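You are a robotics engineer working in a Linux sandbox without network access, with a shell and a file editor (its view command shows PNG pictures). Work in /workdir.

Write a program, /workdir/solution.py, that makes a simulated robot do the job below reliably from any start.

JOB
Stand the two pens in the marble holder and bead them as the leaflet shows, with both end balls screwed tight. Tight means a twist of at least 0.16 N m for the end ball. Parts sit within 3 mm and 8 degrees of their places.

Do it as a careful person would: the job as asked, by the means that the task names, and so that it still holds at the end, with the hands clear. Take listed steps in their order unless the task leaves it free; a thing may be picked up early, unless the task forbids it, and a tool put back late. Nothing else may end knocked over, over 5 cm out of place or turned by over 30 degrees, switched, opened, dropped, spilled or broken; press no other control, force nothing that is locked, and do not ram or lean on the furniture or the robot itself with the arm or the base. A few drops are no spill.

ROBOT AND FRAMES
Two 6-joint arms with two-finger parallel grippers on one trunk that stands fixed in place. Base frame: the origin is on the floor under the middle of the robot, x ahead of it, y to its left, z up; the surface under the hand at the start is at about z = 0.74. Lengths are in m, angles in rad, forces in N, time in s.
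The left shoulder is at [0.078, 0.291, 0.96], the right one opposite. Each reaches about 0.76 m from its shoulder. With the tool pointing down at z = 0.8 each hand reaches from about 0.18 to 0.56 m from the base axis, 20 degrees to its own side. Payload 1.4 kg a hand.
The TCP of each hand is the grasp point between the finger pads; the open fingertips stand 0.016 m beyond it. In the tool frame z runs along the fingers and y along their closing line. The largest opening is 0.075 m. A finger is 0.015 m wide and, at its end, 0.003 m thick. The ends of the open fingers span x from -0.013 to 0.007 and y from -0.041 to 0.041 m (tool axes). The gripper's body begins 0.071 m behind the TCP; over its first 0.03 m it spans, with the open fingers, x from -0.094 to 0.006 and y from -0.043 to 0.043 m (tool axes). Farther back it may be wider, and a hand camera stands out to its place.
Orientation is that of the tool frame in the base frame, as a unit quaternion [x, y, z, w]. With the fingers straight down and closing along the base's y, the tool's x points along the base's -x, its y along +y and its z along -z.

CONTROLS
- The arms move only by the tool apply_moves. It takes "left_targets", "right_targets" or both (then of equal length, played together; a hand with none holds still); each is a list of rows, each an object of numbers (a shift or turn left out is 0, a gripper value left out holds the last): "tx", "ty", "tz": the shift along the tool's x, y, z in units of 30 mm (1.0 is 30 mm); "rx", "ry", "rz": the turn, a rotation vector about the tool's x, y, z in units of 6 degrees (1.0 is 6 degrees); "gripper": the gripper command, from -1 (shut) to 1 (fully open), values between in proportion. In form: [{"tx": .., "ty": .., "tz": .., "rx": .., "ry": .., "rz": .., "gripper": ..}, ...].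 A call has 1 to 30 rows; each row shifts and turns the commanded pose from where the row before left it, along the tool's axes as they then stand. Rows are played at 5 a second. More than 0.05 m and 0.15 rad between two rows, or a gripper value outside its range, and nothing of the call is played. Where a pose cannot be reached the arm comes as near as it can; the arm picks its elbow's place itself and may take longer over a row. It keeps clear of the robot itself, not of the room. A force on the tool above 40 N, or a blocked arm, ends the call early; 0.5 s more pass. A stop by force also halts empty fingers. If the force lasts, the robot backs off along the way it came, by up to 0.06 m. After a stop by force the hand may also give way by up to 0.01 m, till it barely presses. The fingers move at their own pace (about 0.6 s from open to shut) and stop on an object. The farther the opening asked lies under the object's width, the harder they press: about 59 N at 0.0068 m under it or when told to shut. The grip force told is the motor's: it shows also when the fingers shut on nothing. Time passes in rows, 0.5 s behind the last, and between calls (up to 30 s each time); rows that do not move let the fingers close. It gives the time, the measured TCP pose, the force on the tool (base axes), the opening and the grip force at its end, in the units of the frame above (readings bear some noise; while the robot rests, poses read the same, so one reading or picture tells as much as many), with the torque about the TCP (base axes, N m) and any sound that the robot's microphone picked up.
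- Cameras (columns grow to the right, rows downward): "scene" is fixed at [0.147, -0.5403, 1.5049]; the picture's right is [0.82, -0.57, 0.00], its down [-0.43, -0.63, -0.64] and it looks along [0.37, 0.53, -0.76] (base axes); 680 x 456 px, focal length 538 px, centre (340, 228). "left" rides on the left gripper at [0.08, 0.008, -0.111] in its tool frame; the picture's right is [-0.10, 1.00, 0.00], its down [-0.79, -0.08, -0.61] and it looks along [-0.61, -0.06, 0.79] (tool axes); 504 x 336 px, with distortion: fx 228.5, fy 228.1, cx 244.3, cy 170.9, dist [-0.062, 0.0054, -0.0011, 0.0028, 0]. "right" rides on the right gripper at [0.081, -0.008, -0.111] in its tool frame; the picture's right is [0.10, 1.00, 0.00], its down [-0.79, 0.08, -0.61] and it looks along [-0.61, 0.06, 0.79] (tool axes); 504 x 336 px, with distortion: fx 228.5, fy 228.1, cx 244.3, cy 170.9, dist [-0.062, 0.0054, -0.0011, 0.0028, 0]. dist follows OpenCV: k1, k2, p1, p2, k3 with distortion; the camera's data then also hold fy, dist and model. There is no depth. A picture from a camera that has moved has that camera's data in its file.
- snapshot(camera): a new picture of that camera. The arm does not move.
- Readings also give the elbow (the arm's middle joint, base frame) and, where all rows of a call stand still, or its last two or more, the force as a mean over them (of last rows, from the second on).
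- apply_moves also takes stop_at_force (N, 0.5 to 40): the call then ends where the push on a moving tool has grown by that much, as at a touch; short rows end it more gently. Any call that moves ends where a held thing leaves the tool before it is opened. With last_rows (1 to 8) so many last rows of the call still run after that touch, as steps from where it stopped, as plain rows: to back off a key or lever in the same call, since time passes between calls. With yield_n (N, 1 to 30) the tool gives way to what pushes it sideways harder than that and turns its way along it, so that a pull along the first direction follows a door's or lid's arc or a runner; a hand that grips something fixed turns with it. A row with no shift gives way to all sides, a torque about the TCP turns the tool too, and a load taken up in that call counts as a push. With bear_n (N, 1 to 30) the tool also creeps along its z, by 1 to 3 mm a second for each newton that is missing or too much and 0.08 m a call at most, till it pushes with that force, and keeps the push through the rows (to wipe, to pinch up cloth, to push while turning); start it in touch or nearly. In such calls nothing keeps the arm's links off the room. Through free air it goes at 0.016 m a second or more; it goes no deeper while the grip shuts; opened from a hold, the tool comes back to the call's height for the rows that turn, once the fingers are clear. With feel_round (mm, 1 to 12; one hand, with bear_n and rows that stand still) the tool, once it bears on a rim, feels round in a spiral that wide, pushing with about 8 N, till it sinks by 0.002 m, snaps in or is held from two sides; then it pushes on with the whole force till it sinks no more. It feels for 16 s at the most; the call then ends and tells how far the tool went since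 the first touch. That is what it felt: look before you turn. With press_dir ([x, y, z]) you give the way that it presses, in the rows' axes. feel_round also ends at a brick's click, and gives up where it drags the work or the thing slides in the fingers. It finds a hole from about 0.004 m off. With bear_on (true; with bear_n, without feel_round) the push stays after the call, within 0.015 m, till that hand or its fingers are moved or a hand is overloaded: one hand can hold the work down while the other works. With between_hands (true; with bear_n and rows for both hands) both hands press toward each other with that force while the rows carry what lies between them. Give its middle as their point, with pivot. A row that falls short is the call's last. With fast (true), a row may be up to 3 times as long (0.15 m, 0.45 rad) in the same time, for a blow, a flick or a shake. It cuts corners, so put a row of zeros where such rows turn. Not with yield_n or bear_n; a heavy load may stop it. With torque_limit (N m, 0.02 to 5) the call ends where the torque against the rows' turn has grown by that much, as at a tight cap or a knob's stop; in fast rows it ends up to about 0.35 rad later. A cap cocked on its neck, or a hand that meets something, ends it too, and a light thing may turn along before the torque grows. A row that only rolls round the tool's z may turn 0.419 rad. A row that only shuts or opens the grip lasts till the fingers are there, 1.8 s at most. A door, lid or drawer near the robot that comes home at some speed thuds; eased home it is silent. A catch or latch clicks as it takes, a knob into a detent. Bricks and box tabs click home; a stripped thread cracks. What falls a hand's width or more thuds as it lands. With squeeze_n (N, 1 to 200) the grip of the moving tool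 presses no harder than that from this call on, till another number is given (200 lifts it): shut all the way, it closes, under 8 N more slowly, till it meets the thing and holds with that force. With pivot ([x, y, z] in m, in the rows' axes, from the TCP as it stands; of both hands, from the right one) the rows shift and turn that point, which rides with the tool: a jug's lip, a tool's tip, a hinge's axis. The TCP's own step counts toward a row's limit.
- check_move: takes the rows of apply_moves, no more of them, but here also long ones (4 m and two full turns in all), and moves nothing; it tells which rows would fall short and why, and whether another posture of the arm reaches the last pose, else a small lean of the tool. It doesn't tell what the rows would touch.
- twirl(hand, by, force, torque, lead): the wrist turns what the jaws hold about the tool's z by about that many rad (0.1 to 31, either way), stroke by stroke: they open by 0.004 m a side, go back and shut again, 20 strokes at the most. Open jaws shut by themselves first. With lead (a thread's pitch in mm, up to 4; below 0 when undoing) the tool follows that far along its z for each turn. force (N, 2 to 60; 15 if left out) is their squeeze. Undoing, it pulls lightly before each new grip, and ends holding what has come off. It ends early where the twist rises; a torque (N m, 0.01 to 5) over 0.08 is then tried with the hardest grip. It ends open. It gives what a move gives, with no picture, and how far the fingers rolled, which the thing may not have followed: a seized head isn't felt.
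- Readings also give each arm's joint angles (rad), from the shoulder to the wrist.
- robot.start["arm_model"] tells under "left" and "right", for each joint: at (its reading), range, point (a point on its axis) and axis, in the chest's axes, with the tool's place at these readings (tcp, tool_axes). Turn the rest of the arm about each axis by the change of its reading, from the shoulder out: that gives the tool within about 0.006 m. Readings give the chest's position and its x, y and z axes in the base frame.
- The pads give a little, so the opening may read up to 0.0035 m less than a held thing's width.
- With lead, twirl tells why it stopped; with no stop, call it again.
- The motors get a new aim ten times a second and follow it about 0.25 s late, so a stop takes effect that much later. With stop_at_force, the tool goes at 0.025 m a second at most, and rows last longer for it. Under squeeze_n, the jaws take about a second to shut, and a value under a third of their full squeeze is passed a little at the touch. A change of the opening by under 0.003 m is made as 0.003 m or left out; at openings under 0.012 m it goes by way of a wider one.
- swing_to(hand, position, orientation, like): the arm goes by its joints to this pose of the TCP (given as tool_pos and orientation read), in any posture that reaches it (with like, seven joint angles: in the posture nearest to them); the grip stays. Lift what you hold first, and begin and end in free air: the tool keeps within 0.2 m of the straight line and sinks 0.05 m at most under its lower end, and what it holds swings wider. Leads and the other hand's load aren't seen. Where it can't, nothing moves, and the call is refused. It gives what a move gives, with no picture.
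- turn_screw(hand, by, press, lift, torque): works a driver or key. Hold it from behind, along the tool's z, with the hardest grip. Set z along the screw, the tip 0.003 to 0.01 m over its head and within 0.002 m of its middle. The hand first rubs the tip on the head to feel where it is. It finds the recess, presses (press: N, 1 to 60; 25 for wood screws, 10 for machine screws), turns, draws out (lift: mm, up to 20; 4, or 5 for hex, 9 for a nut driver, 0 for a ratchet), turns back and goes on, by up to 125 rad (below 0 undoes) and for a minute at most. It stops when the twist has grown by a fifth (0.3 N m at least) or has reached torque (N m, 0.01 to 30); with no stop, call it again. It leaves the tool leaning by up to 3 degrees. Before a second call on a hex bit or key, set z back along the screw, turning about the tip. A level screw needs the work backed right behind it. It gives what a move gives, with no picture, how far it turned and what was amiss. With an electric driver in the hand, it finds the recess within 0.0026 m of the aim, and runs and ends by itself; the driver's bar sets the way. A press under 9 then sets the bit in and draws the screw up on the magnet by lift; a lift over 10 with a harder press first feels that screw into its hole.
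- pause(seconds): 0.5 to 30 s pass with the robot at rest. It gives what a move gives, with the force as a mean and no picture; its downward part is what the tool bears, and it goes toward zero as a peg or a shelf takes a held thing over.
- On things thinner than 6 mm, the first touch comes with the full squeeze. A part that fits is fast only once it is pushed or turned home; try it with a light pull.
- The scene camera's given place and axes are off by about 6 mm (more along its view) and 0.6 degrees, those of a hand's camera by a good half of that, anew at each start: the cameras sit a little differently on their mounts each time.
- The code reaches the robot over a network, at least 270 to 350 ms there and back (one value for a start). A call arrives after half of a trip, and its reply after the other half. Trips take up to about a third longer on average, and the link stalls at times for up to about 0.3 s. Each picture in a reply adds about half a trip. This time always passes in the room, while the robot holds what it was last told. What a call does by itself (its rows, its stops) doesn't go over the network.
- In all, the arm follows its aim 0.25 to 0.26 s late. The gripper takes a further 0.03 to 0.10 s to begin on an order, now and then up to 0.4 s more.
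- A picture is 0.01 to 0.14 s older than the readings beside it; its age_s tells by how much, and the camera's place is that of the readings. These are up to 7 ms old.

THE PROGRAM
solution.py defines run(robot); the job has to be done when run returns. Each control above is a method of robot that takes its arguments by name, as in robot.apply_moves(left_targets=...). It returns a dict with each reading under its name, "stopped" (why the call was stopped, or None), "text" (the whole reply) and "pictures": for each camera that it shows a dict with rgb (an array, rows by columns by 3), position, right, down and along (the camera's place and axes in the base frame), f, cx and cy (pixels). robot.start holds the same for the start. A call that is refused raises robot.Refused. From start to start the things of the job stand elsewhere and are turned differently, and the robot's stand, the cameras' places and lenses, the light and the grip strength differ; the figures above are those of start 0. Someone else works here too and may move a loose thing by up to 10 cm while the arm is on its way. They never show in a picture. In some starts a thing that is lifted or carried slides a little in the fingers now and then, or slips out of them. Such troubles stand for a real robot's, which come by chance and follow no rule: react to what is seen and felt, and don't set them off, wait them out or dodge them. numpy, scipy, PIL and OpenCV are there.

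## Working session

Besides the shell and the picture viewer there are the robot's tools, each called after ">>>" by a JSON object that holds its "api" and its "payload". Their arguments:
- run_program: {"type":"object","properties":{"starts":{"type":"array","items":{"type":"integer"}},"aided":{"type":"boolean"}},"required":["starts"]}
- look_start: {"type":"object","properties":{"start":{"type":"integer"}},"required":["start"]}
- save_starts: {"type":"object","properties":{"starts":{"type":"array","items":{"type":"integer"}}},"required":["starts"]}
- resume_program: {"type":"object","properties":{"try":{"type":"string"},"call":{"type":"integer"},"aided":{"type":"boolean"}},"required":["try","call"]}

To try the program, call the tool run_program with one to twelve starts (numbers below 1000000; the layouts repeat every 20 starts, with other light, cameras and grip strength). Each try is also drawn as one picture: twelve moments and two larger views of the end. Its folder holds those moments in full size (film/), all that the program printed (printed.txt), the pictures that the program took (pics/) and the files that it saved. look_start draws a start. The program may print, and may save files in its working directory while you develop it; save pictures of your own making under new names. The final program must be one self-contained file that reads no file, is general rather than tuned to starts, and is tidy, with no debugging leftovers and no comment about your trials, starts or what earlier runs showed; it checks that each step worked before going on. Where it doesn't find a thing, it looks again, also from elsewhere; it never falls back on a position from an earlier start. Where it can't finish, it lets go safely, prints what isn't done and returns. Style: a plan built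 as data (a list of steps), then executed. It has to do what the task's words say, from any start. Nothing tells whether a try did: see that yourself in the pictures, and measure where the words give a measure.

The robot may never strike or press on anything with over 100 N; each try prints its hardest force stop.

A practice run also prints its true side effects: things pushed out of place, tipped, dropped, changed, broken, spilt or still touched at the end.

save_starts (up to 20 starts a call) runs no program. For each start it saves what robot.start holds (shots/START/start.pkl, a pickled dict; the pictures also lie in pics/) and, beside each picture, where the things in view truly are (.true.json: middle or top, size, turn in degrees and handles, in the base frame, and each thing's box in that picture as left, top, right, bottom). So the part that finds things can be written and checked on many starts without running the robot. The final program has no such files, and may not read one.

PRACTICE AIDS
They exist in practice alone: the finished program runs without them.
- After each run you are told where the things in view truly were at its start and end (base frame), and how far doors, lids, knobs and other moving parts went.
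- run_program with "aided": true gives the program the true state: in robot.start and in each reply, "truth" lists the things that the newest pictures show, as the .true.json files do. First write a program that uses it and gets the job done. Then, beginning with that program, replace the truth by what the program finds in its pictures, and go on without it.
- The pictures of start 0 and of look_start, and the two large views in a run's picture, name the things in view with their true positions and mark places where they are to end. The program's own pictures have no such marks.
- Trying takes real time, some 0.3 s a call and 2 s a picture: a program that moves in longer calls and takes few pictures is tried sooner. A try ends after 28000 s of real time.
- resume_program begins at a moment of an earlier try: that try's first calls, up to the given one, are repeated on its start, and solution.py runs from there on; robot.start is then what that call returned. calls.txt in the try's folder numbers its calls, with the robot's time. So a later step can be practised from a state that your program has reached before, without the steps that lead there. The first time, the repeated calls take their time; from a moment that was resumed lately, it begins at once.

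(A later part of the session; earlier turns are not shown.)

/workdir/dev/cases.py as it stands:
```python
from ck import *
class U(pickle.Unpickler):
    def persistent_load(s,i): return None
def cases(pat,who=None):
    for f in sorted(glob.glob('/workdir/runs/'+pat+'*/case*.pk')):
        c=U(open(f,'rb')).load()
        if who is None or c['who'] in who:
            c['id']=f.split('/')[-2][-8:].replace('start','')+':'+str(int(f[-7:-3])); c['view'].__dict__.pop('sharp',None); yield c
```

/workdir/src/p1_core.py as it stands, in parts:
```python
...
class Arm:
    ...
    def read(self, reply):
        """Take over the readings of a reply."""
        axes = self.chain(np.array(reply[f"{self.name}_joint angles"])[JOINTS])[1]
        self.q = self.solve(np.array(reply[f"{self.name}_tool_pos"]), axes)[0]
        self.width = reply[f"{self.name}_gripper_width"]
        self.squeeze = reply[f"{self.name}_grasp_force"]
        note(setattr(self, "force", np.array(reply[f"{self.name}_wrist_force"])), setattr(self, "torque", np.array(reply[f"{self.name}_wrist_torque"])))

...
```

```bash
cd /workdir/src; cat p7_hands.py
```

```text
# ----------------------------------------------------------------------------------------------
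# Handling
# ----------------------------------------------------------------------------------------------

GENTLE, FULL = 25, 200
TEST_SHIFT, TEST_PULL, OVER_BALL = 0.005, 0.02, 0.028
TIGHT = 0.18

# Where to aim, one try after the other, beside the place that the pictures give: with a bead ahead and
# to the side, with a pen to the side.
BEAD_NUDGES = 0.0015 * np.array([(0, 0), (0, 0), (1, 0), (-1, 0), (0, 1), (0, -1), (0, 0), (1.5, 0), (-1.5, 0)])
PEN_NUDGES = (0, 0, 0.005, -0.005)


class Hands(Observer):
    """The skills: picking up, putting down, standing a pen, threading and screwing."""

    def __init__(self, robot):
        super().__init__(robot)
        self.held = self.grasp = self.origin = None

    def hold(self, thing, grasp):
        """Note what a hand holds now, as balls in its tool frame."""
        self.held, self.grasp = thing, grasp
        if isinstance(thing, Pen):
            along = np.linspace(PEN_TIP + 0.004, ROD_END, 14)[:, None] - PEN_GRIP
            grasp.arm.load = np.c_[grasp.spot + along * thing.axis @ grasp.axes, [0.006] * len(along)]
        else:
            grasp.arm.load = np.r_[grasp.spot, thing.kind.foot][None]

    def held_pose(self):
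        """Where the gripped spot is now, and the axis of the held thing."""
        tcp, axes = self.grasp.arm.pose()
        return tcp + axes @ self.grasp.spot, axes @ self.grasp.axes.T @ self.held.axis

    def release(self):
        self.last_seen = self.held_pose()[0]
        self.motion.grip(self.grasp.arm, self.grasp.opening)
        self.held, self.grasp.arm.load = None, np.zeros((0, 4))

    def still_held(self):
        width = self.grasp.arm.width
        if isinstance(self.held, Pen):
            return 0.0012 < width < 2 * BARREL_RADIUS + 0.002
        return self.held.kind.width - 0.006 < width < max(self.held.kind.width, self.held.kind.height) + 0.002

    def check_grip(self):
        """Raise if the thing is not between the fingers, or has slipped out."""
        if not self.still_held():
            name, arm = self.held.name, self.grasp.arm
            note("width", arm.width * 1e3)
            self.release()
            raise Trouble(f"the {arm.name} hand does not hold the {name}")

    def lift(self, arm, height):
        point = arm.pose()[0]
        self.motion.slide(arm, point + min(0.015, height) * way_up(point), touch=25)
        self.motion.slide(arm, point + height * way_up(point), pace=STEADY)

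    def withdraw(self, arm):
        """Free a hand from close quarters: back along its fingers if they lie flat and are empty, else up."""
        loaded = len(arm.load) > 0
        if not loaded and arm.squeeze > 5:
            self.motion.grip(arm, min(arm.width + 0.014, FULLY_OPEN))
        if arm.clearance(arm.q, arm.width, self.obstacles()) < 0.015:
            point, axes = arm.pose()
            way = -axes[:, 2] if axes[2, 2] > -0.55 and not loaded else way_up(point)
            steps = point + np.arange(0.01, 0.065, 0.01)[:, None] * way
            reachable = np.cumprod(arm.joints_for(steps, axes)[1] > 0.02).sum()
            if reachable:
                self.motion.slide(arm, steps[reachable - 1], touch=20)

    def descend(self, arm, point, axes, touch, pace=SLOW, within=np.inf):
        """Go down to a pose, or till something is touched. Gives how far above it the tool ends.

        The joints' friction holds it back and can feign a touch, so within a height it goes on as long
        as it gains ground.
        """
        short = (arm.pose()[0] - point)[2]
        while True:
            self.motion.slide(arm, point, axes, pace, touch)
            before, short = short, (arm.pose()[0] - point)[2]
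            if not 0.002 < short < min(before - 0.001, within):
                return short

    def reach_for(self, grasp, point, sighted):
        """Bring the open hand round a spot of a lying thing. sighted(view) gives the spot anew, or None."""
        arm, motion, up = grasp.arm, self.motion, way_up(point)
        self.park(motion.other(arm))
        motion.grip(arm, grasp.opening)
        self.go(arm, arm.joints_for(grasp.tool_at(point) + HOVER * up, grasp.axes)[0])
        for height in (HOVER, NEAR):
            motion.slide(arm, grasp.tool_at(point) + height * up, grasp.axes, touch=20)
            found = sighted(self.snap(arm))
            point = point if found is None else found
        motion.settle(arm, grasp.tool_at(point) + NEAR * up, 0.001)
        if self.descend(arm, grasp.tool_at(point), grasp.axes, 12) > 0.003:
            raise Trouble("the fingers met something on the way down")
        motion.settle(arm, grasp.tool_at(point), 0.0008)
        tcp, axes = arm.pose()
        self.origin = axes, point
        return replace(grasp, axes=axes, spot=(point - tcp) @ axes * [1, 0, 1])

    def pick_bead(self, bead, grasp):
        def sighted(view):
            if self.scene.sight(view, bead, 0.005):
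                self.calibration.adjust()
                ray = view.axes @ bead.mark.sightings[-1][1]
                return view.eye + ray * dot(ray, bead.middle - view.eye)
            if self.scene.outline_in_sight(view, bead, 0.9):
                raise Trouble(f"the {bead.name} is no longer where it was")
            return None

        grasp = self.reach_for(grasp, bead.middle, sighted)
        for squeeze in (GENTLE, FULL):
            self.motion.grip(grasp.arm, 0, squeeze)
        self.scene.beads.remove(bead)
        self.hold(bead, grasp)
        self.check_grip()
        self.lift(grasp.arm, HOVER)
        self.check_grip()
        note("picked", bead.name, grasp.arm.name, grasp.spot * 1e3, grasp.arm.width * 1e3)

    def pick_pen(self, pen, grasp):
        views = []

        def sighted(view):
            views.append(view)
            fit = self.scene.fit_pen(pen, views, 0.001)
            note("pen fit", fit)
            if fit < 0.2 and view.shows(pen.middle, self.scene.screens()):
                raise Trouble(f"the {pen.name} pen is no longer where it was")
            return pen.at(PEN_GRIP)

        grasp = self.reach_for(grasp, pen.at(PEN_GRIP), sighted)
        self.motion.grip(grasp.arm, 0, FULL)
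        del self.scene.pens[pen.name]
        self.hold(pen, grasp)
        self.lift(grasp.arm, HOVER)
        self.check_grip()
        note("picked", pen.name, grasp.arm.name, grasp.spot * 1e3, grasp.arm.width * 1e3)

    def put_down(self, axes, place):
        """Set the held thing down, with the gripped spot at about this place."""
        arm, thing = self.grasp.arm, self.held
        point = place - axes @ self.grasp.spot
        self.park(self.motion.other(arm))
        self.go(arm, arm.joints_for(point + HOVER * way_up(place), axes)[0], STEADY)
        self.check_grip()
        self.motion.slide(arm, point + 0.008 * way_up(place), axes)
        self.descend(arm, point - 0.002 * UP, axes, 7, CREEP)
        middle, axis = self.held_pose()
        self.release()
        self.lift(arm, HOVER)
        if isinstance(thing, Pen):
            self.scene.pens[thing.name] = Pen(thing.name, middle - PEN_GRIP * axis, axis)
        else:
            self.scene.add_bead(thing.name, middle)

    def shift_holder(self, shift):
        """Grip the holder across its width and draw it over the table to a new pose."""
        scene, arm = self.scene, shift.grasp.arm

        def sighted(view):
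            pose = scene.track_holder(view)
            return None if pose is None else np.r_[pose[:2], scene.holder.middle[2]]

        grasp = self.reach_for(shift.grasp, scene.holder.middle, sighted)
        self.motion.grip(arm, 0, FULL)
        if abs(arm.width - 2 * HOLDER_HALF[1]) > 0.005:
            raise Trouble(f"the {arm.name} hand missed the holder")
        axes = turn((shift.pose - scene.holder_pose())[2] * UP) @ grasp.axes
        scene.set_holder(shift.pose)
        point = scene.holder.middle - axes @ grasp.spot + 0.002 * UP
        self.motion.slide(arm, point, axes, CREEP)
        self.motion.settle(arm, point, 0.004)
        self.motion.grip(arm, FULLY_OPEN)
        self.lift(arm, HOVER)

    def bearings(self, cameras, offset):
        """What each camera tells of where the tool has to be: a level direction, and how far along that.

        offset(view) tells how far across the view the target lies from the held thing, or gives None.
        """
        tcp, views = self.grasp.arm.pose()[0], [self.snap(camera) for camera in cameras]
        seen = [(sideways(view, self.held_pose()[0]), offset(view)) for view in views]
        return [(side, shift + dot(side, tcp)) for side, shift in seen if shift is not None]

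    def line_up(self, axes, point, cameras, offset, tolerance, earlier=()):
        """Where the tool has to be to have the held thing over its target, from a guess and earlier bearings."""
        arm = self.grasp.arm
        for _ in range(3):
            self.motion.slide(arm, point, axes)
            self.motion.settle(arm, point, 0.0012)
            seen = self.bearings(cameras, offset)
            if not seen:
                raise Trouble("the target is not where it was")
            sides, reaches = map(np.array, zip(*seen, *earlier))
            point = point + np.linalg.solve(sides.T @ sides + 0.02 * np.eye(3), sides.T @ (reaches - sides @ point))
            note("line up", (point - arm.pose()[0]) * 1e3)
            if norm((point - arm.pose()[0])[:2]) < tolerance:
                break
        return point

    def post(self, arm, posts):
        """Bring a watching hand to the first of these postures to which it has a way. Tells if there was one."""
        for post in posts:
            path = self.route(arm, post)
            if path is not None:
                with suppress(FallsShort):
                    self.motion.follow(arm, path, FAST)
                self.open_wide(arm)
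                return True
        note("NO POST")
        return False

    def take_positions(self, target, axes, posts):
        """Bring the held thing high over its target and post the other hand. Gives the cameras to use."""
        arm, other = self.grasp.arm, self.motion.other(self.grasp.arm)
        self.park(other)
        self.go(arm, arm.joints_for(target - axes @ self.grasp.spot, axes)[0], STEADY)
        self.check_grip()
        return [arm, other] if self.post(other, posts) else [arm]

    def watch_pen(self, side, attitudes, costs, rating):
        hole = self.scene.hole(side)
        return self.planner.watched(self.grasp, attitudes, costs, hole + (PEN_HANG + GAP) * UP, hole + 0.03 * UP, rating)

    def bring_pen_over(self, side):
        """Hold the pen upright over a hole, whichever way it has turned in the fingers, with the other hand watching."""
        arm, other = self.grasp.arm, self.motion.other(self.grasp.arm)
        for tolerance in (0.05, 0.08, 0.11):
            attitudes = upright_attitudes(self.grasp.axes, self.held.axis)
            load, arm.load = arm.load, arm.load[:0]
            costs = self.planner.insertion_costs(arm, side, attitudes, self.grasp.spot)
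            arm.load = load
            axes, posts = self.watch_pen(side, attitudes, costs, pen_rating)
            if other not in self.take_positions(self.scene.hole(side) + (PEN_HANG + 0.03) * UP, axes, posts):
                raise NoRoom(f"the {other.name} hand cannot watch the {self.held.name} pen")
            axis, fit = fit_held_pen(self.snap(other), self.held.name, *self.held_pose(), arm.pose()[1][:, 1])
            note("held pen", axis, fit)
            if fit < 0.2:
                raise Trouble(f"the {self.held.name} pen cannot be made out in the hand")
            self.hold(replace(self.held, axis=axis), replace(self.grasp, axes=arm.pose()[1]))
            if axis[2] > np.cos(tolerance):
                return axes
        raise Trouble(f"the {self.held.name} pen keeps turning in the fingers")

    def hole_offset(self, view, side):
        """How far across a view a hole lies from the held pen's tip, or None."""
        spot, axis = self.held_pose()
        shift, fit = fit_lean(view, Pen(self.held.name, spot - PEN_GRIP * axis, axis), PEN_TIP, [], 0.014, 0.09)
        pose = self.scene.track_holder(view)
        note("pen", view.arm.name, shift * 1e3, fit)
        if pose is None or fit < 0.2:
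            return None
        hole = np.r_[pose[:2], 0] + side * HOLE_OFFSET * level(pose[2])
        return dot(hole - spot + PEN_HANG * axis, sideways(view, spot)) - shift

    def aim_pen(self, side):
        """The tool's pose that has the pen's tip just over a hole, as the other hand sees it from two sides."""
        axes, other = self.bring_pen_over(side), self.motion.other(self.grasp.arm)
        hole, offset, first = self.scene.hole(side), partial(self.hole_offset, side=side), other.q
        posts = self.watch_pen(side, axes[None], [0], partial(crossing_rating, other.camera(first)[0] - hole))[1]
        across = self.bearings([other], offset) if self.post(other, posts) else []
        self.post(other, [first])
        guess = hole + GAP * UP + PEN_HANG * self.held.axis - axes @ self.grasp.spot
        note("across", *[(s.round(2), round(1e3 * (r - dot(s, guess)), 1)) for s, r in across], unit(np.cross(UP, hole - other.camera(first)[0])))
        return self.line_up(axes, guess, [other], offset, 0.003, across), axes

    def insert_pen(self, side):
        """Stand the held pen in a hole. Gives an arm whose camera has it in sight."""
        scene, arm = self.scene, self.grasp.arm
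        for nudge in PEN_NUDGES:
            point, axes = self.aim_pen(side)
            point, pen = point + nudge * axes[:, 1], self.held
            self.motion.settle(arm, point, 0.001)
            short = self.descend(arm, point - (GAP + HOLE_DEPTH) * pen.axis, axes, 10, within=HOLE_DEPTH - 0.004)
            note("inserted", short * 1e3, arm.force)
            if short < 0.015 or not self.still_held():
                break
            self.lift(arm, point[2] + 0.02 - arm.pose()[0][2])
        else:
            raise Trouble(f"the {pen.name} pen does not go into its hole")
        self.release()
        scene.pens[pen.name] = Pen(pen.name, pen.middle, pen.axis, side)
        scene.set_holder(scene.holder_pose())
        self.motion.slide(arm, arm.pose()[0] - 0.035 * axes[:, 2])
        return self.motion.other(arm)

    def rod_lean(self, view, pen, along=ROD_END):
        """How far across a view a point of a pen's rod lies from where it should, and the fit."""
        screens = self.scene.screens(pen) + [Box(self.held_pose()[0], (0, 0, 0), radius=0.8 * self.held.kind.foot)]
        shift, fit = fit_lean(view, pen, along, screens, 0.009)
        note("rod", view.arm.name, shift * 1e3, fit, pen_tints(view, pen, screens))
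        return shift, 0 if (pen_tints(view, pen, screens) < 0.4).all() else fit

    def rod_offset(self, view, pen, along=ROD_END):
        """How far across a view a point of a pen's rod lies from the held bead, or None."""
        arm, pose = self.grasp.arm, self.held_pose()
        if view.arm is arm:
            middle = fit_bead(view, self.held.name, *pose, 0.004, arm)
        else:
            shift, fit = fit_hand(view, arm, self.held.kind, *pose)
            view.eye = view.eye - shift
            middle = fit_gripped_bead(view, arm, self.held.kind, *pose) if fit > 0.3 else None
            note("hand", shift * 1e3, fit, None if middle is None else (middle - pose[0]) * 1e3)
        shift, fit = self.rod_lean(view, pen, along)
        if middle is None or fit < 0.2:
            return None
        return dot(pen.at(along) - middle, sideways(view, middle)) + shift

    def bring_bead_over(self, pen):
        """Hold the bead over a pen's rod. If that is not plainly where it was, look for the holder first."""
        grasp, name = self.grasp, self.held.name
        attitudes = upright_attitudes(grasp.axes, self.held.axis)
        for looked in (False, True):
            costs = self.planner.threading_costs(grasp.arm, pen, name, attitudes, grasp.spot)
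            above = pen.at(ROD_END) + (KINDS[name].foot + GAP) * UP
            axes, posts = self.planner.watched(grasp, attitudes, costs, above, above - 0.025 * UP, bead_rating)
            watch = self.take_positions(above + 0.02 * UP, axes, posts)
            leans = (self.rod_lean(self.snap(camera), pen) for camera in watch)
            if looked or all(abs(shift) < 0.0055 and fit > 0.3 for shift, fit in leans):
                return axes, above, watch
            note("DOUBT")
            self.check_holder()

    def slip_on(self, pen):
        """Lower the held bead or end ball onto a pen's rod. Gives an arm whose camera has it in sight."""
        name, grasp, arm = self.held.name, self.grasp, self.grasp.arm
        axes, above, watch = self.bring_bead_over(pen)
        has_caught = self.ball_has_caught if name == "end ball" else self.bead_has_caught
        point, ways = above - axes @ grasp.spot, np.array([np.cross(axes[:, 1], UP), axes[:, 1] * [1, 1, 0]])
        for number, nudge in enumerate(BEAD_NUDGES):
            point = self.line_up(axes, point, watch, partial(self.rod_offset, pen=pen), 0.0015)
            aim, touch = point + nudge @ ways, 7 + 0.4 * number
            self.motion.settle(arm, aim - 0.005 * UP)
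            note("before", (arm.pose()[0] - point) * 1e3, np.cross(axes[:, 1], UP))
            depth = pen.lowering(name) + 0.003 * (name == "end ball")
            for push in (touch, touch + 5):
                short = self.descend(arm, aim - (GAP + depth) * UP, axes, push, within=depth - 0.004)
                note("lowered" if push == touch else "again", short * 1e3, arm.force, (arm.pose()[0] - point) * 1e3)
                if short < depth - 0.004:
                    break
            if not self.still_held() or has_caught(pen, watch):
                break
        else:
            raise Trouble(f"the {name} does not go onto the rod")
        self.release()
        pen.beads.append(name)
        self.lift(arm, max(above[2] + 0.02 - arm.pose()[0][2], 0.03))
        return watch[-1]

    def bead_has_caught(self, pen, cameras):
        """Whether the rod runs through the lowered bead, and leans along when that is moved a little aside."""
        arm, spot = self.grasp.arm, self.held_pose()[0]
        tcp, axes = arm.pose()
        along = spot[2] - STANDING
        if along - self.held.kind.foot > ROD_END - 0.007:
            return False

        def misses(camera, limit):
            offset = self.rod_offset(self.snap(camera), pen, along)
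            note("through", camera.name, np.float64(offset) * 1e3)
            return [] if offset is None else [abs(offset) > limit]

        verdicts = [miss for camera, limit in zip(cameras, (0.003, 0.005)) for miss in misses(camera, limit)]
        if not any(verdicts):
            aside = np.copysign(TEST_SHIFT, dot(pen.middle - spot, axes[:, 1])) * axes[:, 1]
            self.motion.settle(arm, tcp + aside, 0.001)
            verdicts += misses(arm, 0.002)
            self.motion.settle(arm, tcp, 0.001)
        return bool(verdicts) and not any(verdicts)

    def ball_has_caught(self, pen, cameras):
        """Pull lightly at the held end ball. If it has caught on the thread, the pen comes up with it."""
        arm = self.grasp.arm
        low, axes = arm.pose()
        self.motion.slide(arm, low + TEST_PULL * UP)
        raised = replace(pen, middle=pen.middle + (arm.pose()[0] - low)[2] * UP)
        screens = self.scene.screens(pen) + [Box(self.held_pose()[0], (0, 0, 0), radius=0.008)]
        lead = 0
        for view in map(self.snap, cameras):
            lead += np.nansum(pen_tints(view, raised, screens) - pen_tints(view, pen, screens))
            note("pull", view.arm.name, pen_tints(view, raised, screens), pen_tints(view, pen, screens))
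        if lead > 0:
            self.descend(arm, low, axes, 7)
        return lead > 0

    def sight_ball(self, ball, arm):
        """Tie the calibration to an end ball on its pen, as this arm's camera sees it now."""
        view = self.snap(arm)
        found = fit_bead(view, ball.name, ball.middle, UP, 0.006)
        if found is not None:
            ball.mark.sightings.append((view, view.ray_to(found), 0.2))
            self.calibration.adjust()
        return found is not None

    def hover(self, plan, middle, heading):
        axes = attitude(heading, plan.pitch)
        with suppress(FallsShort):
            self.go(plan.turner, plan.turner.joints_for(middle - axes @ BALL_SPOT + OVER_BALL * UP, axes)[0])

    def survey_ball(self, pen, plan, place):
        """Look at a pen's end ball from along the stroke, ending above the stroke's beginning."""
        ball, seen = Bead("end ball", self.scene.new_mark(place)), 0
        for heading in plan.headings[[-1, len(plan.headings) // 2, 0]]:
            self.hover(plan, ball.middle, heading)
            seen += self.sight_ball(ball, plan.turner)
        if seen < 2:
            raise Trouble(f"the {pen.name} pen's end ball is not where it was")
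        note("ball at", ball.middle * 1e3, (ball.middle - place) * 1e3)
        return ball

    def hold_barrel(self, pen, plan, ball):
        grasp, arm, motion = plan.hold, plan.hold.arm, self.motion
        along = barrel_grip(np.arccos(-grasp.axes[2, 2]))
        leaning = replace(pen, axis=unit(ball.middle - self.scene.hole(pen.hole)))
        leaning.middle = ball.middle - pen.seats()[-1] * leaning.axis
        point = grasp.tool_at(leaning.at(along))
        motion.grip(arm, grasp.opening)
        self.go(arm, arm.joints_for(point - 0.045 * grasp.axes[:, 2], grasp.axes)[0])
        motion.slide(arm, point - 0.02 * grasp.axes[:, 2], grasp.axes)
        view = self.snap(arm)
        shift, fit = fit_lean(view, leaning, along, [self.scene.holder], 0.006)
        note("barrel", shift * 1e3, fit)
        if fit < 0.2:
            raise Trouble(f"the {pen.name} pen is not where it was")
        point = point + shift * sideways(view, pen.middle)
        motion.slide(arm, point, grasp.axes, touch=12)
        motion.settle(arm, point)
        motion.grip(arm, 0, FULL)
        note("holding", arm.width * 1e3, arm.force)
        if abs(arm.width - 2 * BARREL_RADIUS) > 0.0025:
            raise Trouble(f"the {arm.name} hand missed the {pen.name} pen's barrel")

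    @staticmethod
    def arc(plan, middle, heading):
        """Joints, and their slack, that swing the turning hand round the ball's axis to a heading."""
        arm, centre = plan.turner, plan.headings.mean()
        now = centre + heading_of(arm.pose()[1][:, 1] @ turn((centre + np.pi / 2) * UP))
        axes = attitude(np.linspace(now, heading, int(abs(heading - now) / 0.08) + 2), plan.pitch)
        return arm.joints_for(middle - axes @ BALL_SPOT, axes)

    def stroke(self, plan, middle, end, pace, twist=None):
        """Swing the turning hand to one end of the stroke. Tells if a twist stopped it."""
        path = self.arc(plan, middle, plan.headings[end])[0]
        return self.motion.follow(plan.turner, path[1:], pace, start=path[0], torque_limit=twist)

    def trim_stroke(self, plan, middle):
        """Shorten the stroke till the arm can make it beside the other one, with a little to spare."""
        arm, axes = plan.turner, attitude(plan.headings, plan.pitch)
        room = arm.self_clearance(arm.joints_for(middle - axes @ BALL_SPOT, axes)[0], BALL_OPENING, plan.hold.arm)
        while np.ptp(plan.headings) > SHORTEST_STROKE + 0.1 and min(room[0], room[-1]) < 0.004:
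            end = 0 if room[0] < room[-1] else -1
            plan.headings, room = np.delete(plan.headings, end), np.delete(room, end)
        note("room", room * 1e3)
        self.hover(plan, middle, plan.headings.mean())
        for end, spare in ((0, 0.06), (-1, -0.06)):
            while not all(slack.min() > 0.01 and self.motion.can_follow(arm, path) for path, slack in (
                    self.arc(plan, middle + rise * UP, plan.headings[end] + spare) for rise in (-0.004, OVER_BALL))):
                plan.headings = np.delete(plan.headings, end)
                note("trimmed", end, len(plan.headings))
                if len(plan.headings) < 5:
                    raise Trouble(f"the {arm.name} hand has no room to turn")

    def screw_down(self, pen, plan):
        """Hold a pen's barrel and turn its end ball, stroke by stroke, till it is tight."""
        arm, motion = plan.turner, self.motion
        self.park(plan.hold.arm)
        ball = self.survey_ball(pen, plan, pen.at(pen.seats()[-1]))
        self.park(arm)
        self.hold_barrel(pen, plan, ball)
        motion.grip(arm, BALL_OPENING)
        self.trim_stroke(plan, ball.middle)
        top = self.survey_ball(pen, plan, ball.middle).middle
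        axes = attitude(plan.headings[0], plan.pitch)
        if self.descend(arm, top - axes @ BALL_SPOT, axes, 12) > 0.005:
            raise Trouble("the fingers met something on the way down")
        stops, seat, enough = 0, pen.seats()[-1], max(pen.turns, THREAD_TURNS) + 2
        while stops < 3:
            middle = top - (seat - pen.seats()[-1]) * UP
            motion.slide(arm, middle - axes @ BALL_SPOT, axes)
            motion.settle(arm, middle - arm.pose()[1] @ BALL_SPOT, 0.0008)
            motion.grip(arm, 0, FULL)
            if abs(arm.width - KINDS["end ball"].width + 0.001) > 0.003:
                raise Trouble(f"the {arm.name} hand missed the {pen.name} pen's end ball")
            begun = arm.pose()[1]
            stopped = self.stroke(plan, middle, -1, STEADY, TIGHT)
            turned = norm(turn_vector(arm.pose()[1] @ begun.T))
            stops = stops + 1 if stopped and turned < 0.5 else 0
            pen.turns += turned / (2 * np.pi)
            note("stroke", pen.turns, int(stopped), arm.width * 1e3, arm.squeeze, arm.force, arm.torque[2], plan.hold.arm.width * 1e3)
            motion.grip(arm, BALL_OPENING)
            if pen.turns > enough:
                raise Trouble(f"the {pen.name} pen's end ball does not get tight")
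            self.stroke(plan, middle, 0, FAST)
        if pen.turns < THREAD_TURNS - 1:
            raise Trouble(f"the {pen.name} pen's end ball sticks before it is home")
        self.lift(arm, 0.03)
        self.withdraw(plan.hold.arm)
        with suppress(Trouble):
            self.park_both()
```

```bash
cd /workdir/runs/058_start246; grep -n "" notes.txt | cut -c1-170 | sed -n 220,330p | grep -v "rod \|hand \|line up"; grep -n "ball is not" -B14 -A14 notes.txt | cut -c1-200; cat /workdir/dev/t111.py
```

```text
222:314 551 bead white disc left 1 0.313 1 [1.6 0.2 1.4]
227:318 555 bead white disc left 1 0.325 1 [1.2 0 1.5]
232:320 558 before [-1.4 -0.3 -4.2] [0.339 -0.941 0]
233:321 560 stopped stopped in row 3 (left hand): the force on the tool changed by as much as was asked; the commanded pose now lies on the row's line, as far along as th
234:321 560 lowered 28.3 [-6.2 1.8 -0.2] [3.2 -4.8 -7.7]
235:322 562 stopped stopped in row 3 (left hand): the force on the tool changed by as much as was asked; the commanded pose now lies on the row's line, as far along as th
236:322 562 again 27 [-7.6 2.1 0] [4.8 -8.1 -9]
237:326 565 bead white disc left 1 0.308 1 [0 -0.4 1.8]
242:329 568 bead white disc left 1 0.308 1 [0.1 -0.4 1.8]
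247:334 574 before [0.2 0.4 -4.9] [0.339 -0.941 0]
248:335 576 stopped stopped in row 2 (left hand): the force on the tool changed by as much as was asked; the commanded pose now lies on the row's line, as far along as th
249:335 576 lowered 31.1 [10 -2.6 1.4] [-0.1 0.3 -4.9]
250:336 578 again 0.191 [-3.4 0.4 -0.8] [1.1 0.8 -35.8]
251:337 578 bead white disc left 1 0.288 1 [4.4 1.1 1.4]
253:337 578 through left -4.96
256:338 578 through right 0.193
257:341 581 bead white disc left 1 0.32 1 [-0.1 -0.4 1.7]
262:346 586 bead white disc left 1 0.321 1 [1 -0 1.4]
267:348 589 before [1.1 -2.2 -5.6] [0.339 -0.941 0]
268:349 592 stopped stopped in row 5 (left hand): the force on the tool changed by as much as was asked; the commanded pose now lies on the row's line, as far along as th
269:349 592 lowered -1.15 [2.9 -0.2 -0.4] [0.3 -3 -37.2]
270:350 592 bead white disc left 1 0.274 1 [-3.9 -1.1 -0.7]
272:350 592 through left 4.12
275:351 592 through right -0.582
276:354 595 bead white disc left 1 0.308 1 [0.8 -0.1 1.5]
281:355 598 before [-0.4 2.1 -4.3] [0.339 -0.941 0]
282:356 600 stopped stopped in row 5 (left hand): the force on the tool changed by as much as was asked; the commanded pose now lies on the row's line, as far along as th
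283:356 600 lowered -0.464 [-4.8 2.1 -1.4] [-1.3 1.6 -36.5]
284:357 600 bead white disc left 1 0.32 1 [4.4 1.2 0.7]
286:357 600 through left -4.56
289:358 600 through right 0.589
290:358 600 PRINT Trouble: the white disc does not go onto the rod.
291:358 600 STEP thread gold white disc 1
292:364 619 track [1.7 0.3 -0.7] 0.421
293:368 633 stopped stopped in row 5 (left hand): the force on the tool changed by as much as was asked; the commanded pose now lies on the row's line, as far along as th
294:372 639 hardship 3.69
295:377 651 examined white disc [0.557 0.243 0.76] [0 0 1] 0.051 2
296:377 651 fetch 0.138 None
297:393 678 picked white disc left [0.6 -0 9.3] 15.1
298:393 678 watched 0.528 0.066 -49.7 3
301:402 694 bead white disc left 1 0.324 1 [0.9 -0.5 4.3]
306:406 698 bead white disc left 1 0.321 1 [0.9 -0.6 4.4]
311:408 701 before [-0.2 0.2 -5.8] [0.647 -0.762 0]
312:409 703 stopped stopped in row 3 (left hand): the force on the tool changed by as much as was asked; the commanded pose now lies on the row's line, as far along as th
313:410 704 stopped stopped in row 1 (left hand): the force on the tool changed by as much as was asked; the commanded pose now lies on the row's line, as far along as th
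314:412 708 stopped stopped in row 1 (left hand): the force on the tool changed by as much as was asked; the commanded pose now lies on the row's line, as far along as th
315:412 708 lowered -0.476 [2.6 -1.5 0.7] [-0.7 -0.5 -36.5]
316:413 708 bead white disc left 1 0.332 0.938 [0.5 -0.3 2.3]
318:413 708 through left 0.106
321:414 708 through right -0.507
322:417 711 bead white disc left 1 0.348 0.938 [0.6 -0.1 2.3]
324:417 711 through left -1.13
325:424 719 confirm right [1 1 1] False
326:424 719 CHECKPOINT 9 cpu 48
327:424 719 STEP thread gold green melon 2
328:431 740 examined green melon [0.497 -0.008 0.748] [0 0 1] 0.188 2
329:431 740 fetch 0.128 None
330:447 770 picked green melon left [1.7 -0 12.5] 18.1
730-1246 2113 stopped stopped in row 2 (right hand): the force on the tool changed by as much as was asked; the commanded pose now lies on the row's line, as far along as the tool got
731-1247 2114 stopped stopped in row 1 (right hand): the force on the tool changed by as much as was asked; the commanded pose now lies on the row's line, as far along as the tool got
732-1251 2118 confirm left [1 0.933 1 1 1 1] False
733-1251 2118 CHECKPOINT 19 cpu 84
734-1251 2118 STEP tighten purple
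735-1255 2127 track [-0.7 1.2 0] 0.442
736-1258 2137 bead end ball left 1 0.572 1 [-2.3 -0.2 -0.4]
737-1260 2140 bead end ball left 1 0.652 1 [-2.6 -2.7 2.1]
738-1262 2143 bead end ball left 1 0.685 1 [-0.1 -1 0.6]
739-1262 2143 ball at [577.5 -42.9 913] [-1.9 -3.5 -0.5]
740-1267 2157 barrel 0.456 0.616
741-1273 2165 holding 10 [-0.5 -0.1 -1.4]
742-1274 2166 room [2.7 2.6 2.7 3.1 3.7 4.5 5.5 6.7 7.9]
743-1285 2179 bead end ball left 0.531 0.638 1 [0.8 0.6 1.3]
744:1285 2179 PRINT Trouble: the purple pen's end ball is not where it was.
745-1285 2179 STEP tighten purple
746-1294 2204 track [0.2 -0.5 -4.1] 0.436
747-1294 2204 hardship 3.88
748-1296 2206 track [0.202 -0.638 -0.72] 0.427
749-1299 2216 bead end ball left 1 0.561 1 [2 0.1 1.5]
750-1301 2219 bead end ball left 1 0.648 1 [-1.5 -1.5 0.5]
751-1303 2223 bead end ball left 1 0.654 1 [0.1 1.4 -1.3]
752-1303 2223 ball at [582.3 -45.2 914.3] [2.7 -4.6 0.8]
753-1308 2237 barrel 0.384 0.58
754-1316 2247 holding 10 [-2 -0.7 -0.2]
755-1317 2248 room [4 4.8 5.4 5.8 6.3 6 5.7 5.7 5.9 6.3 6.9 7.8 8.8]
756-1321 2253 trimmed -1 12
757-1327 2259 bead end ball left 0.5 0.628 1 [-1.8 -1.4 -0.1]
758-1329 2262 bead end ball left 1 0.654 1 [1.3 3.4 -0.6]
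from cases import *
ims=[];lab=[]; run=sys.argv[1]; half=float(sys.argv[3]) if len(sys.argv)>3 else 30
prog.note=lambda *w:None
for call in map(int,sys.argv[2].split(',')):
    c=U(open(f'/workdir/runs/{run}/case{call:04d}.pk','rb')).load(); job,v=c['job'],c['view']; v.__dict__.pop('sharp',None)
    pen=job.scene.pens[c['step'][0]]; arm=job.grasp.arm; pose=job.held_pose()
    if v.arm is arm: m=fit_bead(v,job.held.name,*pose,.004,arm)
    else:
        sh,fit=fit_hand(v,arm,job.held.kind,*pose); v.eye=v.eye-sh; m=fit_gripped_bead(v,arm,job.held.kind,*pose)
    s,fit=job.rod_lean(v,pen)
    x,y=v.project(pose[0]-0.008*UP); K=400/(2*half); M=np.array([[-K,0,200+K*x],[0,-K,200+K*y]],float)
    im=cv2.warpAffine(np.ascontiguousarray(v.rgb[...,::-1]),M,(400,400),flags=cv2.INTER_CUBIC)
    def dots(P,col):
        for p in v.project(P): cv2.circle(im,(M@np.r_[p,1]).round().astype(int),1,col,-1)
    dots(m+solid_outline(job.held.kind.profile,pose[1],unit(v.eye-m))[0],(0,0,255))
    for k in(-1,1): dots(pen.at(ROD_END-np.linspace(0,.01,4)[:,None])+(s+k*ROD_RADIUS)*sideways(v,pen.middle),(0,255,0))
    if v.arm is not arm: dots(finger_outline(v,arm)[0],(255,128,0))
    ims.append(im); lab.append(f'{call} {v.arm.name}')
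mont(ims,4,'/workdir/tmp/a.png',1,lab)
```

```bash
cd /workdir/dev; python3 t111.py 058_start246 243,249,265,279,305,337,350,357 30 2>&1 | tail -3; grep -n "def fit_bead" -A48 ../src/p4_scene.py
```

```text
534:def fit_bead(view, name, middle, axis, search, hand=None):
535-    """Where across the line of sight a bead near this place lies, or None. A hand may be holding it."""
536-    points, normals = solid_outline(KINDS[name].profile, axis, unit(view.eye - middle))
537-    seen = ~fingers_hide(hand, view.eye, middle + points) if hand else view.shows(middle + points)
538-    if seen.mean() < 0.3:
539-        return None
540-    found, fit = measure(view, middle, (points, normals), search, seen / seen.mean())
541-    inner = found + 0.7 * points[seen]
542-    share = tint_share(view, inner[~fingers_hide(hand, view.eye, inner)] if hand else inner, KINDS[name])
543-    note("bead", name, view.arm.name, seen.mean(), fit, share, (found - middle) * 1e3)
544-    return found if fit > 0.25 and share > 0.4 else None
545-
546-
547-def finger_outline(view, hand):
548-    """Points and normals of the outline of a hand's fingertips, as the other hand's camera sees them."""
549-    tcp, axes = hand.pose()
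550-    fingers = [tcp + ((FINGER_END + [0, hand.width / 2, 0]) * [1, side, 1]) @ axes.T for side in (1, -1)]
551-    outline = []
552-    for finger, other in (fingers, fingers[::-1]):
553-        hull = cv2.convexHull(view.project(finger), returnPoints=False).ravel()
554-        cover = cv2.convexHull(view.project(other))
555-        for start, end in finger[[pair for pair in zip(hull, np.roll(hull, -1)) if FINGER_END[pair, 2].max() > 0],]:
556-            normal = unit(np.cross(end - start, start - view.eye))
557-            normal *= np.sign(dot(normal, start - finger.mean(0)))
558-            points = start + np.arange(0.0008, norm(end - start) - 0.0005, 0.0015)[:, None] * unit(end - start)
559-            outline += [(point, normal) for point in points
560-                        if cv2.pointPolygonTest(cover, view.project(point + 0.0015 * normal).tolist(), False) < 0]
561-    return np.swapaxes(outline, 0, 1)
562-
563-
564-def fit_hand(view, hand, kind, middle, axis):
565-    """How far across the line of sight the other hand's dark fingers, with a bead between them, truly lie."""
566-    toward, pixel = unit(view.eye - middle), PIXEL * norm(view.eye - middle)
567-    edges, outward = finger_outline(view, hand)
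568-    free = (norm(np.cross(edges - middle, toward)) > kind.width / 2 + 0.001) | (dot(edges - middle, toward) > 0)
569-    points, normals = solid_outline(kind.profile, axis, toward)
570-    seen, inner = ~fingers_hide(hand, view.eye, middle + points), middle + np.vstack([0.75 * points, 0.45 * points])
571-    inner, across = inner[~fingers_hide(hand, view.eye, inner)], frame_along(toward)[:, :2].T
572-
573-    def score(changes):
574-        shifts = (changes @ across)[:, None]
575-        dark, light = (pick_pixels(view.sharp, view.project((edges + way * pixel * outward)[free] + shifts))[..., 2]
576-                       for way in (-1.5, 1.5))
577-        return (((light - dark) / (np.abs(light - dark) + 0.2)).mean(-1)
578-                + edge_score(view, middle + points + shifts, normals, 1.5, seen)
579-                + 0.003 * has_tint(view, inner + shifts, kind.tone).sum(-1) - 1000 * dot(changes, changes))
580-
581-    change, fit = climb(score, [0, 0], [pixel, pixel], 2, int(0.009 / pixel))
582-    return change @ across, fit
```

View /workdir/tmp/a.png

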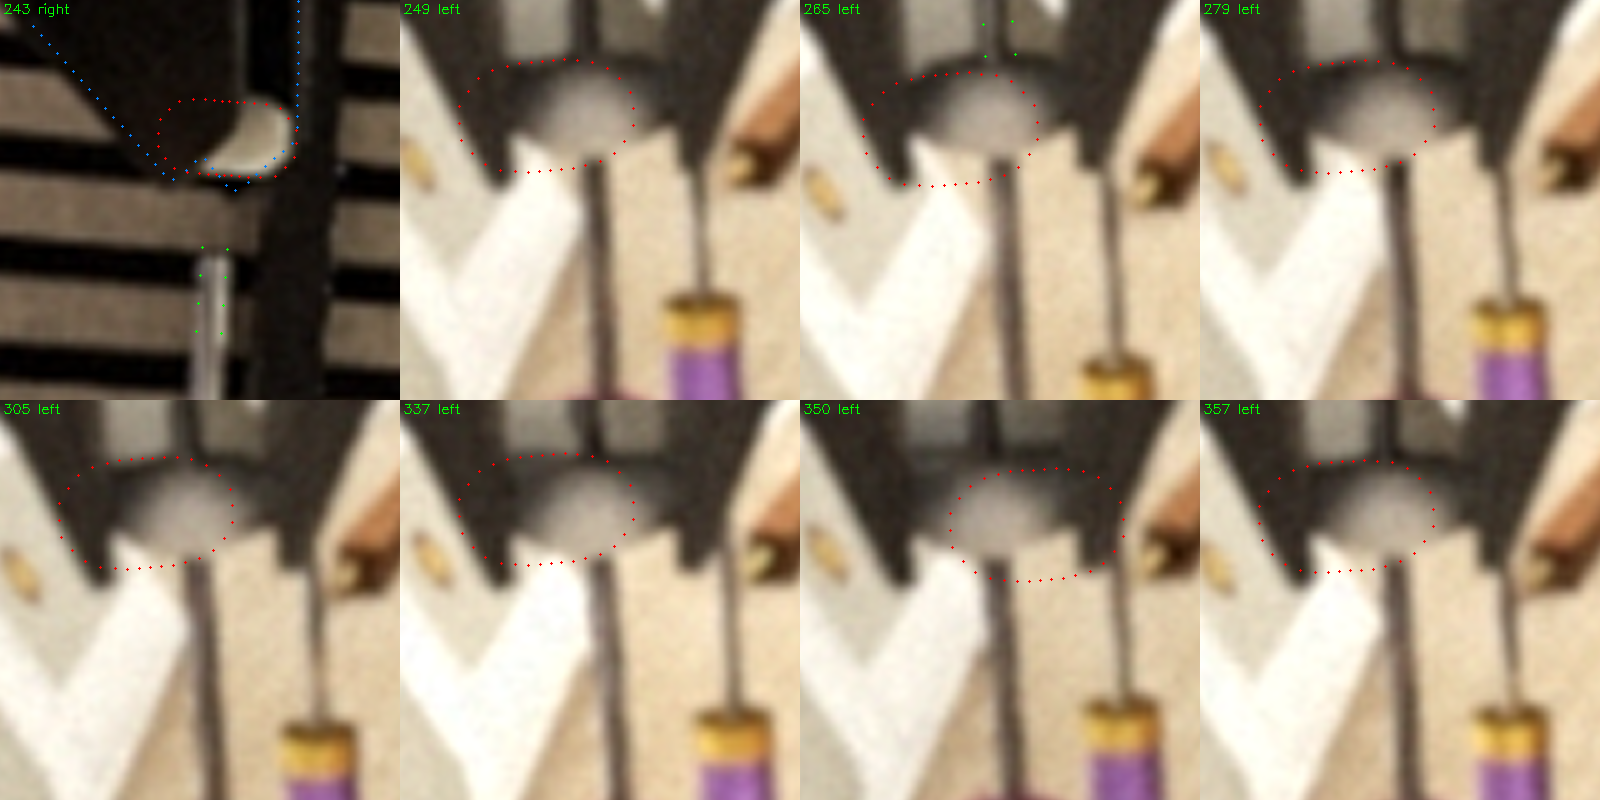

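```bash
cd /workdir/dev; cat cases.py; grep -n "def measure" -A22 ../src/p4_scene.py; grep -n "def sideways" -A6 ../src/*.py; cat > t119.py <<'E'
import re,glob,sys,numpy as np
for run in sorted(glob.glob('/workdir/runs/%s_*'%sys.argv[1])):
    L=open(run+'/notes.txt').read().split('\n'); out={}
    pend=[]
    for l in L:
        if 'STEP' in l: pend=[]; step=l; d=None
        m=re.match(r'\d+ \d+ bead (.+) (left|right) \S+ (\S+) \S+ \[(.*)\]',l)
        if m and 'tighten' not in step and ('thread' in step or 'ball' in step): pend.append((m[1],m[2],np.array(m[4].split(),float)))
        m=re.match(r'\d+ \d+ before \[.*?\] \[(.*)\]',l)
        if m: d=np.array(m[1].split(),float); d=np.array([-d[1],d[0],0])
        if ('confirm' in l or 'PRINT' in l) and pend and d is not None:
            print(run[-3:],pend[0][1][0],pend[0][0][:8].ljust(8),' '.join('%.1f'%(v@d) for n,a,v in pend if a==pend[0][1])[:110]); pend=[]
E
python3 t119.py 058 | sort -s -k1,2 | head -130
```

```text
from ck import *
class U(pickle.Unpickler):
    def persistent_load(s,i): return None
def cases(pat,who=None):
    for f in sorted(glob.glob('/workdir/runs/'+pat+'*/case*.pk')):
        c=U(open(f,'rb')).load()
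        if who is None or c['who'] in who:
            c['id']=f.split('/')[-2][-8:].replace('start','')+':'+str(int(f[-7:-3])); c['view'].__dict__.pop('sharp',None); yield c
../src/p4_scene.py:489:def sideways(view, point):
../src/p4_scene.py-490-    """The level direction across the line of sight."""
../src/p4_scene.py-491-    return unit(np.cross(UP, point - view.eye))
../src/p4_scene.py-492-
../src/p4_scene.py-493-
../src/p4_scene.py-494-def fit_lean(view, pen, along, screens, reach, lean=0.04):
../src/p4_scene.py-495-    """How far across the line of sight a point of a nearly upright pen truly lies, and the fit."""
240 l pink rou 0.1 0.2 0.2
240 l white di 0.3 0.6 0.4
240 l white di 0.5 0.5 0.4 0.5
240 l end ball 0.3 0.3
240 r green me 0.5 0.4 0.5 0.4 0.4
240 r pink rou 0.3 0.2 0.3 0.3
240 r teal rou 0.2 0.1 0.1 0.1
240 r yellow h 0.3 0.1 0.3 0.3 0.4 0.3 0.1
240 r brown ba 0.3 0.4 0.3 0.3
240 r orange h 0.4 0.4 0.3 0.3
240 r end ball 0.3 0.4
243 r pink rou 0.8 0.8 0.7 1.3 0.9
243 r white di 0.6 0.6 0.5
243 r green me 0.3 0.3 0.3
243 r white di 0.9 0.8 0.8
243 r pink rou 0.6 0.5 0.6
243 r teal rou 0.6 0.6 0.7 0.6
243 r yellow h 0.7 0.7 0.6 0.6
243 r brown ba 0.9 1.0 0.9 0.9
243 r orange h 0.5 0.6 0.2 0.6
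243 r end ball 0.1
243 r end ball 0.7 0.7
246 l pink rou 0.1 -0.0 -0.1 0.1 0.2
246 l white di 1.4 0.8 0.9 4.6 -0.5 0.8 4.2 0.6 4.5 0.3 -1.2 -0.0 0.1 4.5 -1.4 1.6 1.1 -0.1 -0.0 4.5 -0.2 0.9 -4.0 0.7 4.5
246 l white di 0.4 0.3 0.2 0.4
246 l green me -0.2 -0.1 -0.0 -0.2
246 l white di -0.5 -0.2 -0.7 0.2 0.2
246 l pink rou -0.1 0.0 0.2 0.2
246 l teal rou -0.2 -0.2 -0.1 -0.2 -0.1
246 l brown ba -0.3 -0.2 -0.2 -0.2
246 l end ball -0.1 -0.1
246 r yellow h -0.8 -0.5 -0.7 -0.4 -0.8 -0.6 -0.3 -0.3 -0.6 -0.3 -0.5 -0.5 -0.6
246 r orange h 0.1 0.2 0.2 0.2
246 r end ball 0.3 0.3
248 l pink rou -0.1 -0.0 0.1
248 l white di 0.1 0.1 0.1
248 l green me -0.0 -0.0 -0.1 0.1
248 l white di 0.1 0.0 0.1 0.0
248 l teal rou -0.5 -0.2 -0.2
248 l yellow h -0.1 0.1 -0.0 -0.2 -0.0
248 l brown ba -0.1 -0.3 -0.3 -0.5 -0.3 -0.3 -0.2 -0.2
248 l end ball -0.3 -0.1
248 r pink rou 0.0 -0.2 -0.2 -0.2 -0.3 -0.2 -0.2
248 r orange h 0.3 -0.3 1.0 1.0
248 r end ball -0.8 -0.8
251 l white di -0.2 0.4 0.4 -0.2 -0.1 -0.1 -0.1
251 l green me -0.3 -0.3 -0.4
251 l white di 0.4 0.1 0.0 0.1
251 l pink rou -0.0 -0.1 -0.2 -0.1 -0.1
251 r pink rou -0.0 0.1 0.0 0.0
251 r teal rou -0.3 -0.3 -0.4 -0.4
251 r yellow h -0.3 -0.1 -0.1
251 r brown ba -0.1 -0.0 -0.0 -0.1
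251 r orange h -0.0 -0.0 -0.4 -0.1
251 r end ball -0.1 0.0 -0.1 0.0
251 r end ball -0.1 0.0
252 l pink rou -0.1 -0.1 -0.1 -0.1
252 r pink rou -0.1 -0.1 -0.1 -0.1
252 r white di -0.2 -0.2 -0.3 0.0
252 r green me 0.0 0.0 0.0 0.0 0.0
252 r white di -0.3 0.1 -0.3 0.1 0.1
252 r teal rou 0.0 0.0 0.0 0.0 0.0 0.1
252 r yellow h -0.2 -0.3 -0.2
252 r brown ba 0.1 0.0 0.0 0.1
252 r orange h -0.3 0.0 -0.3
252 r end ball -0.2 -0.1
252 r end ball -0.1 -0.1 -0.0 -0.1 -0.0
254 l pink rou 0.6 0.7 0.6 0.5
254 l white di 0.4 0.5 0.5 0.9 1.1
254 l green me 0.3 0.3 0.4 0.3
254 l white di 0.2 0.8 0.2 0.2
254 l pink rou 0.4 0.4 0.4 0.4
254 l teal rou 0.1 0.2 0.2 0.3 0.2
254 l yellow h -0.0 -0.1 -0.1 -0.1 -0.0
254 l brown ba 0.1 0.0 -0.0 0.1
254 l orange h 0.1 0.2 0.0 0.2
254 l end ball -0.1 -0.2
254 l end ball 0.1 0.1 0.1 0.1 0.1 0.1
255 l pink rou 0.2 0.2 0.3 0.2
255 l white di 0.1 0.7 0.0
255 l green me 0.1 0.1 -0.0 -0.0 -0.0 -0.1 0.1
255 l white di 0.2 0.4 0.2 0.4
255 l pink rou 0.1 0.1 0.2
255 l yellow h 0.3 0.2 0.4 0.3
255 l brown ba 0.3 0.2 0.2
255 l orange h 0.5 0.5 0.0 0.1
255 l end ball 0.1 0.1
255 r teal rou 0.2 0.2 0.2 0.2
255 r end ball 0.2 0.1
257 l brown ba -0.5 -0.4 -0.4 -0.4
257 l end ball -0.6 -0.6 -0.6 -0.6
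257 r pink rou -0.1 -0.1 -0.0 -0.0 -0.1
257 r white di -0.8 0.4 -0.1 -0.4
257 r green me -0.1 -0.2 -0.2 -0.2
257 r white di 0.1 -0.5 -0.3 -0.1
257 r pink rou 0.3 0.3 0.2 0.4
257 r teal rou 0.0 0.0 0.0 0.2 0.1
257 r yellow h -0.2 -0.2 0.3 -0.2
257 r orange h -0.4 -0.2 -0.3 -0.3
257 r end ball 0.3 0.3 0.5 0.3
259 r pink rou -0.2 -0.1 0.0 0.0
259 r white di 0.3 0.1 0.3 0.3
259 r green me -0.1 -0.2 -0.1
259 r white di 0.9 0.3 0.5 0.4
259 r pink rou 0.1 0.1 0.0 -0.1
259 r teal rou 0.3 0.3 0.3 0.2 0.3 0.4 0.4 0.3 0.3 0.3 0.2 0.4 0.5 0.4 0.5 0.5 0.3 0.3 0.3 0.5 0.3 0.6 0.5 0.4 0.5 0.4
259 r yellow h 0.6 0.6 0.5 -1.0 -0.0
259 r brown ba 0.5 0.5 0.5 0.6 0.5 0.7 0.6
259 r orange h 0.2 -0.3 -0.2 0.1 0.2
259 r end ball -0.1 -0.1
259 r end ball -0.0 -0.1 -0.0
```

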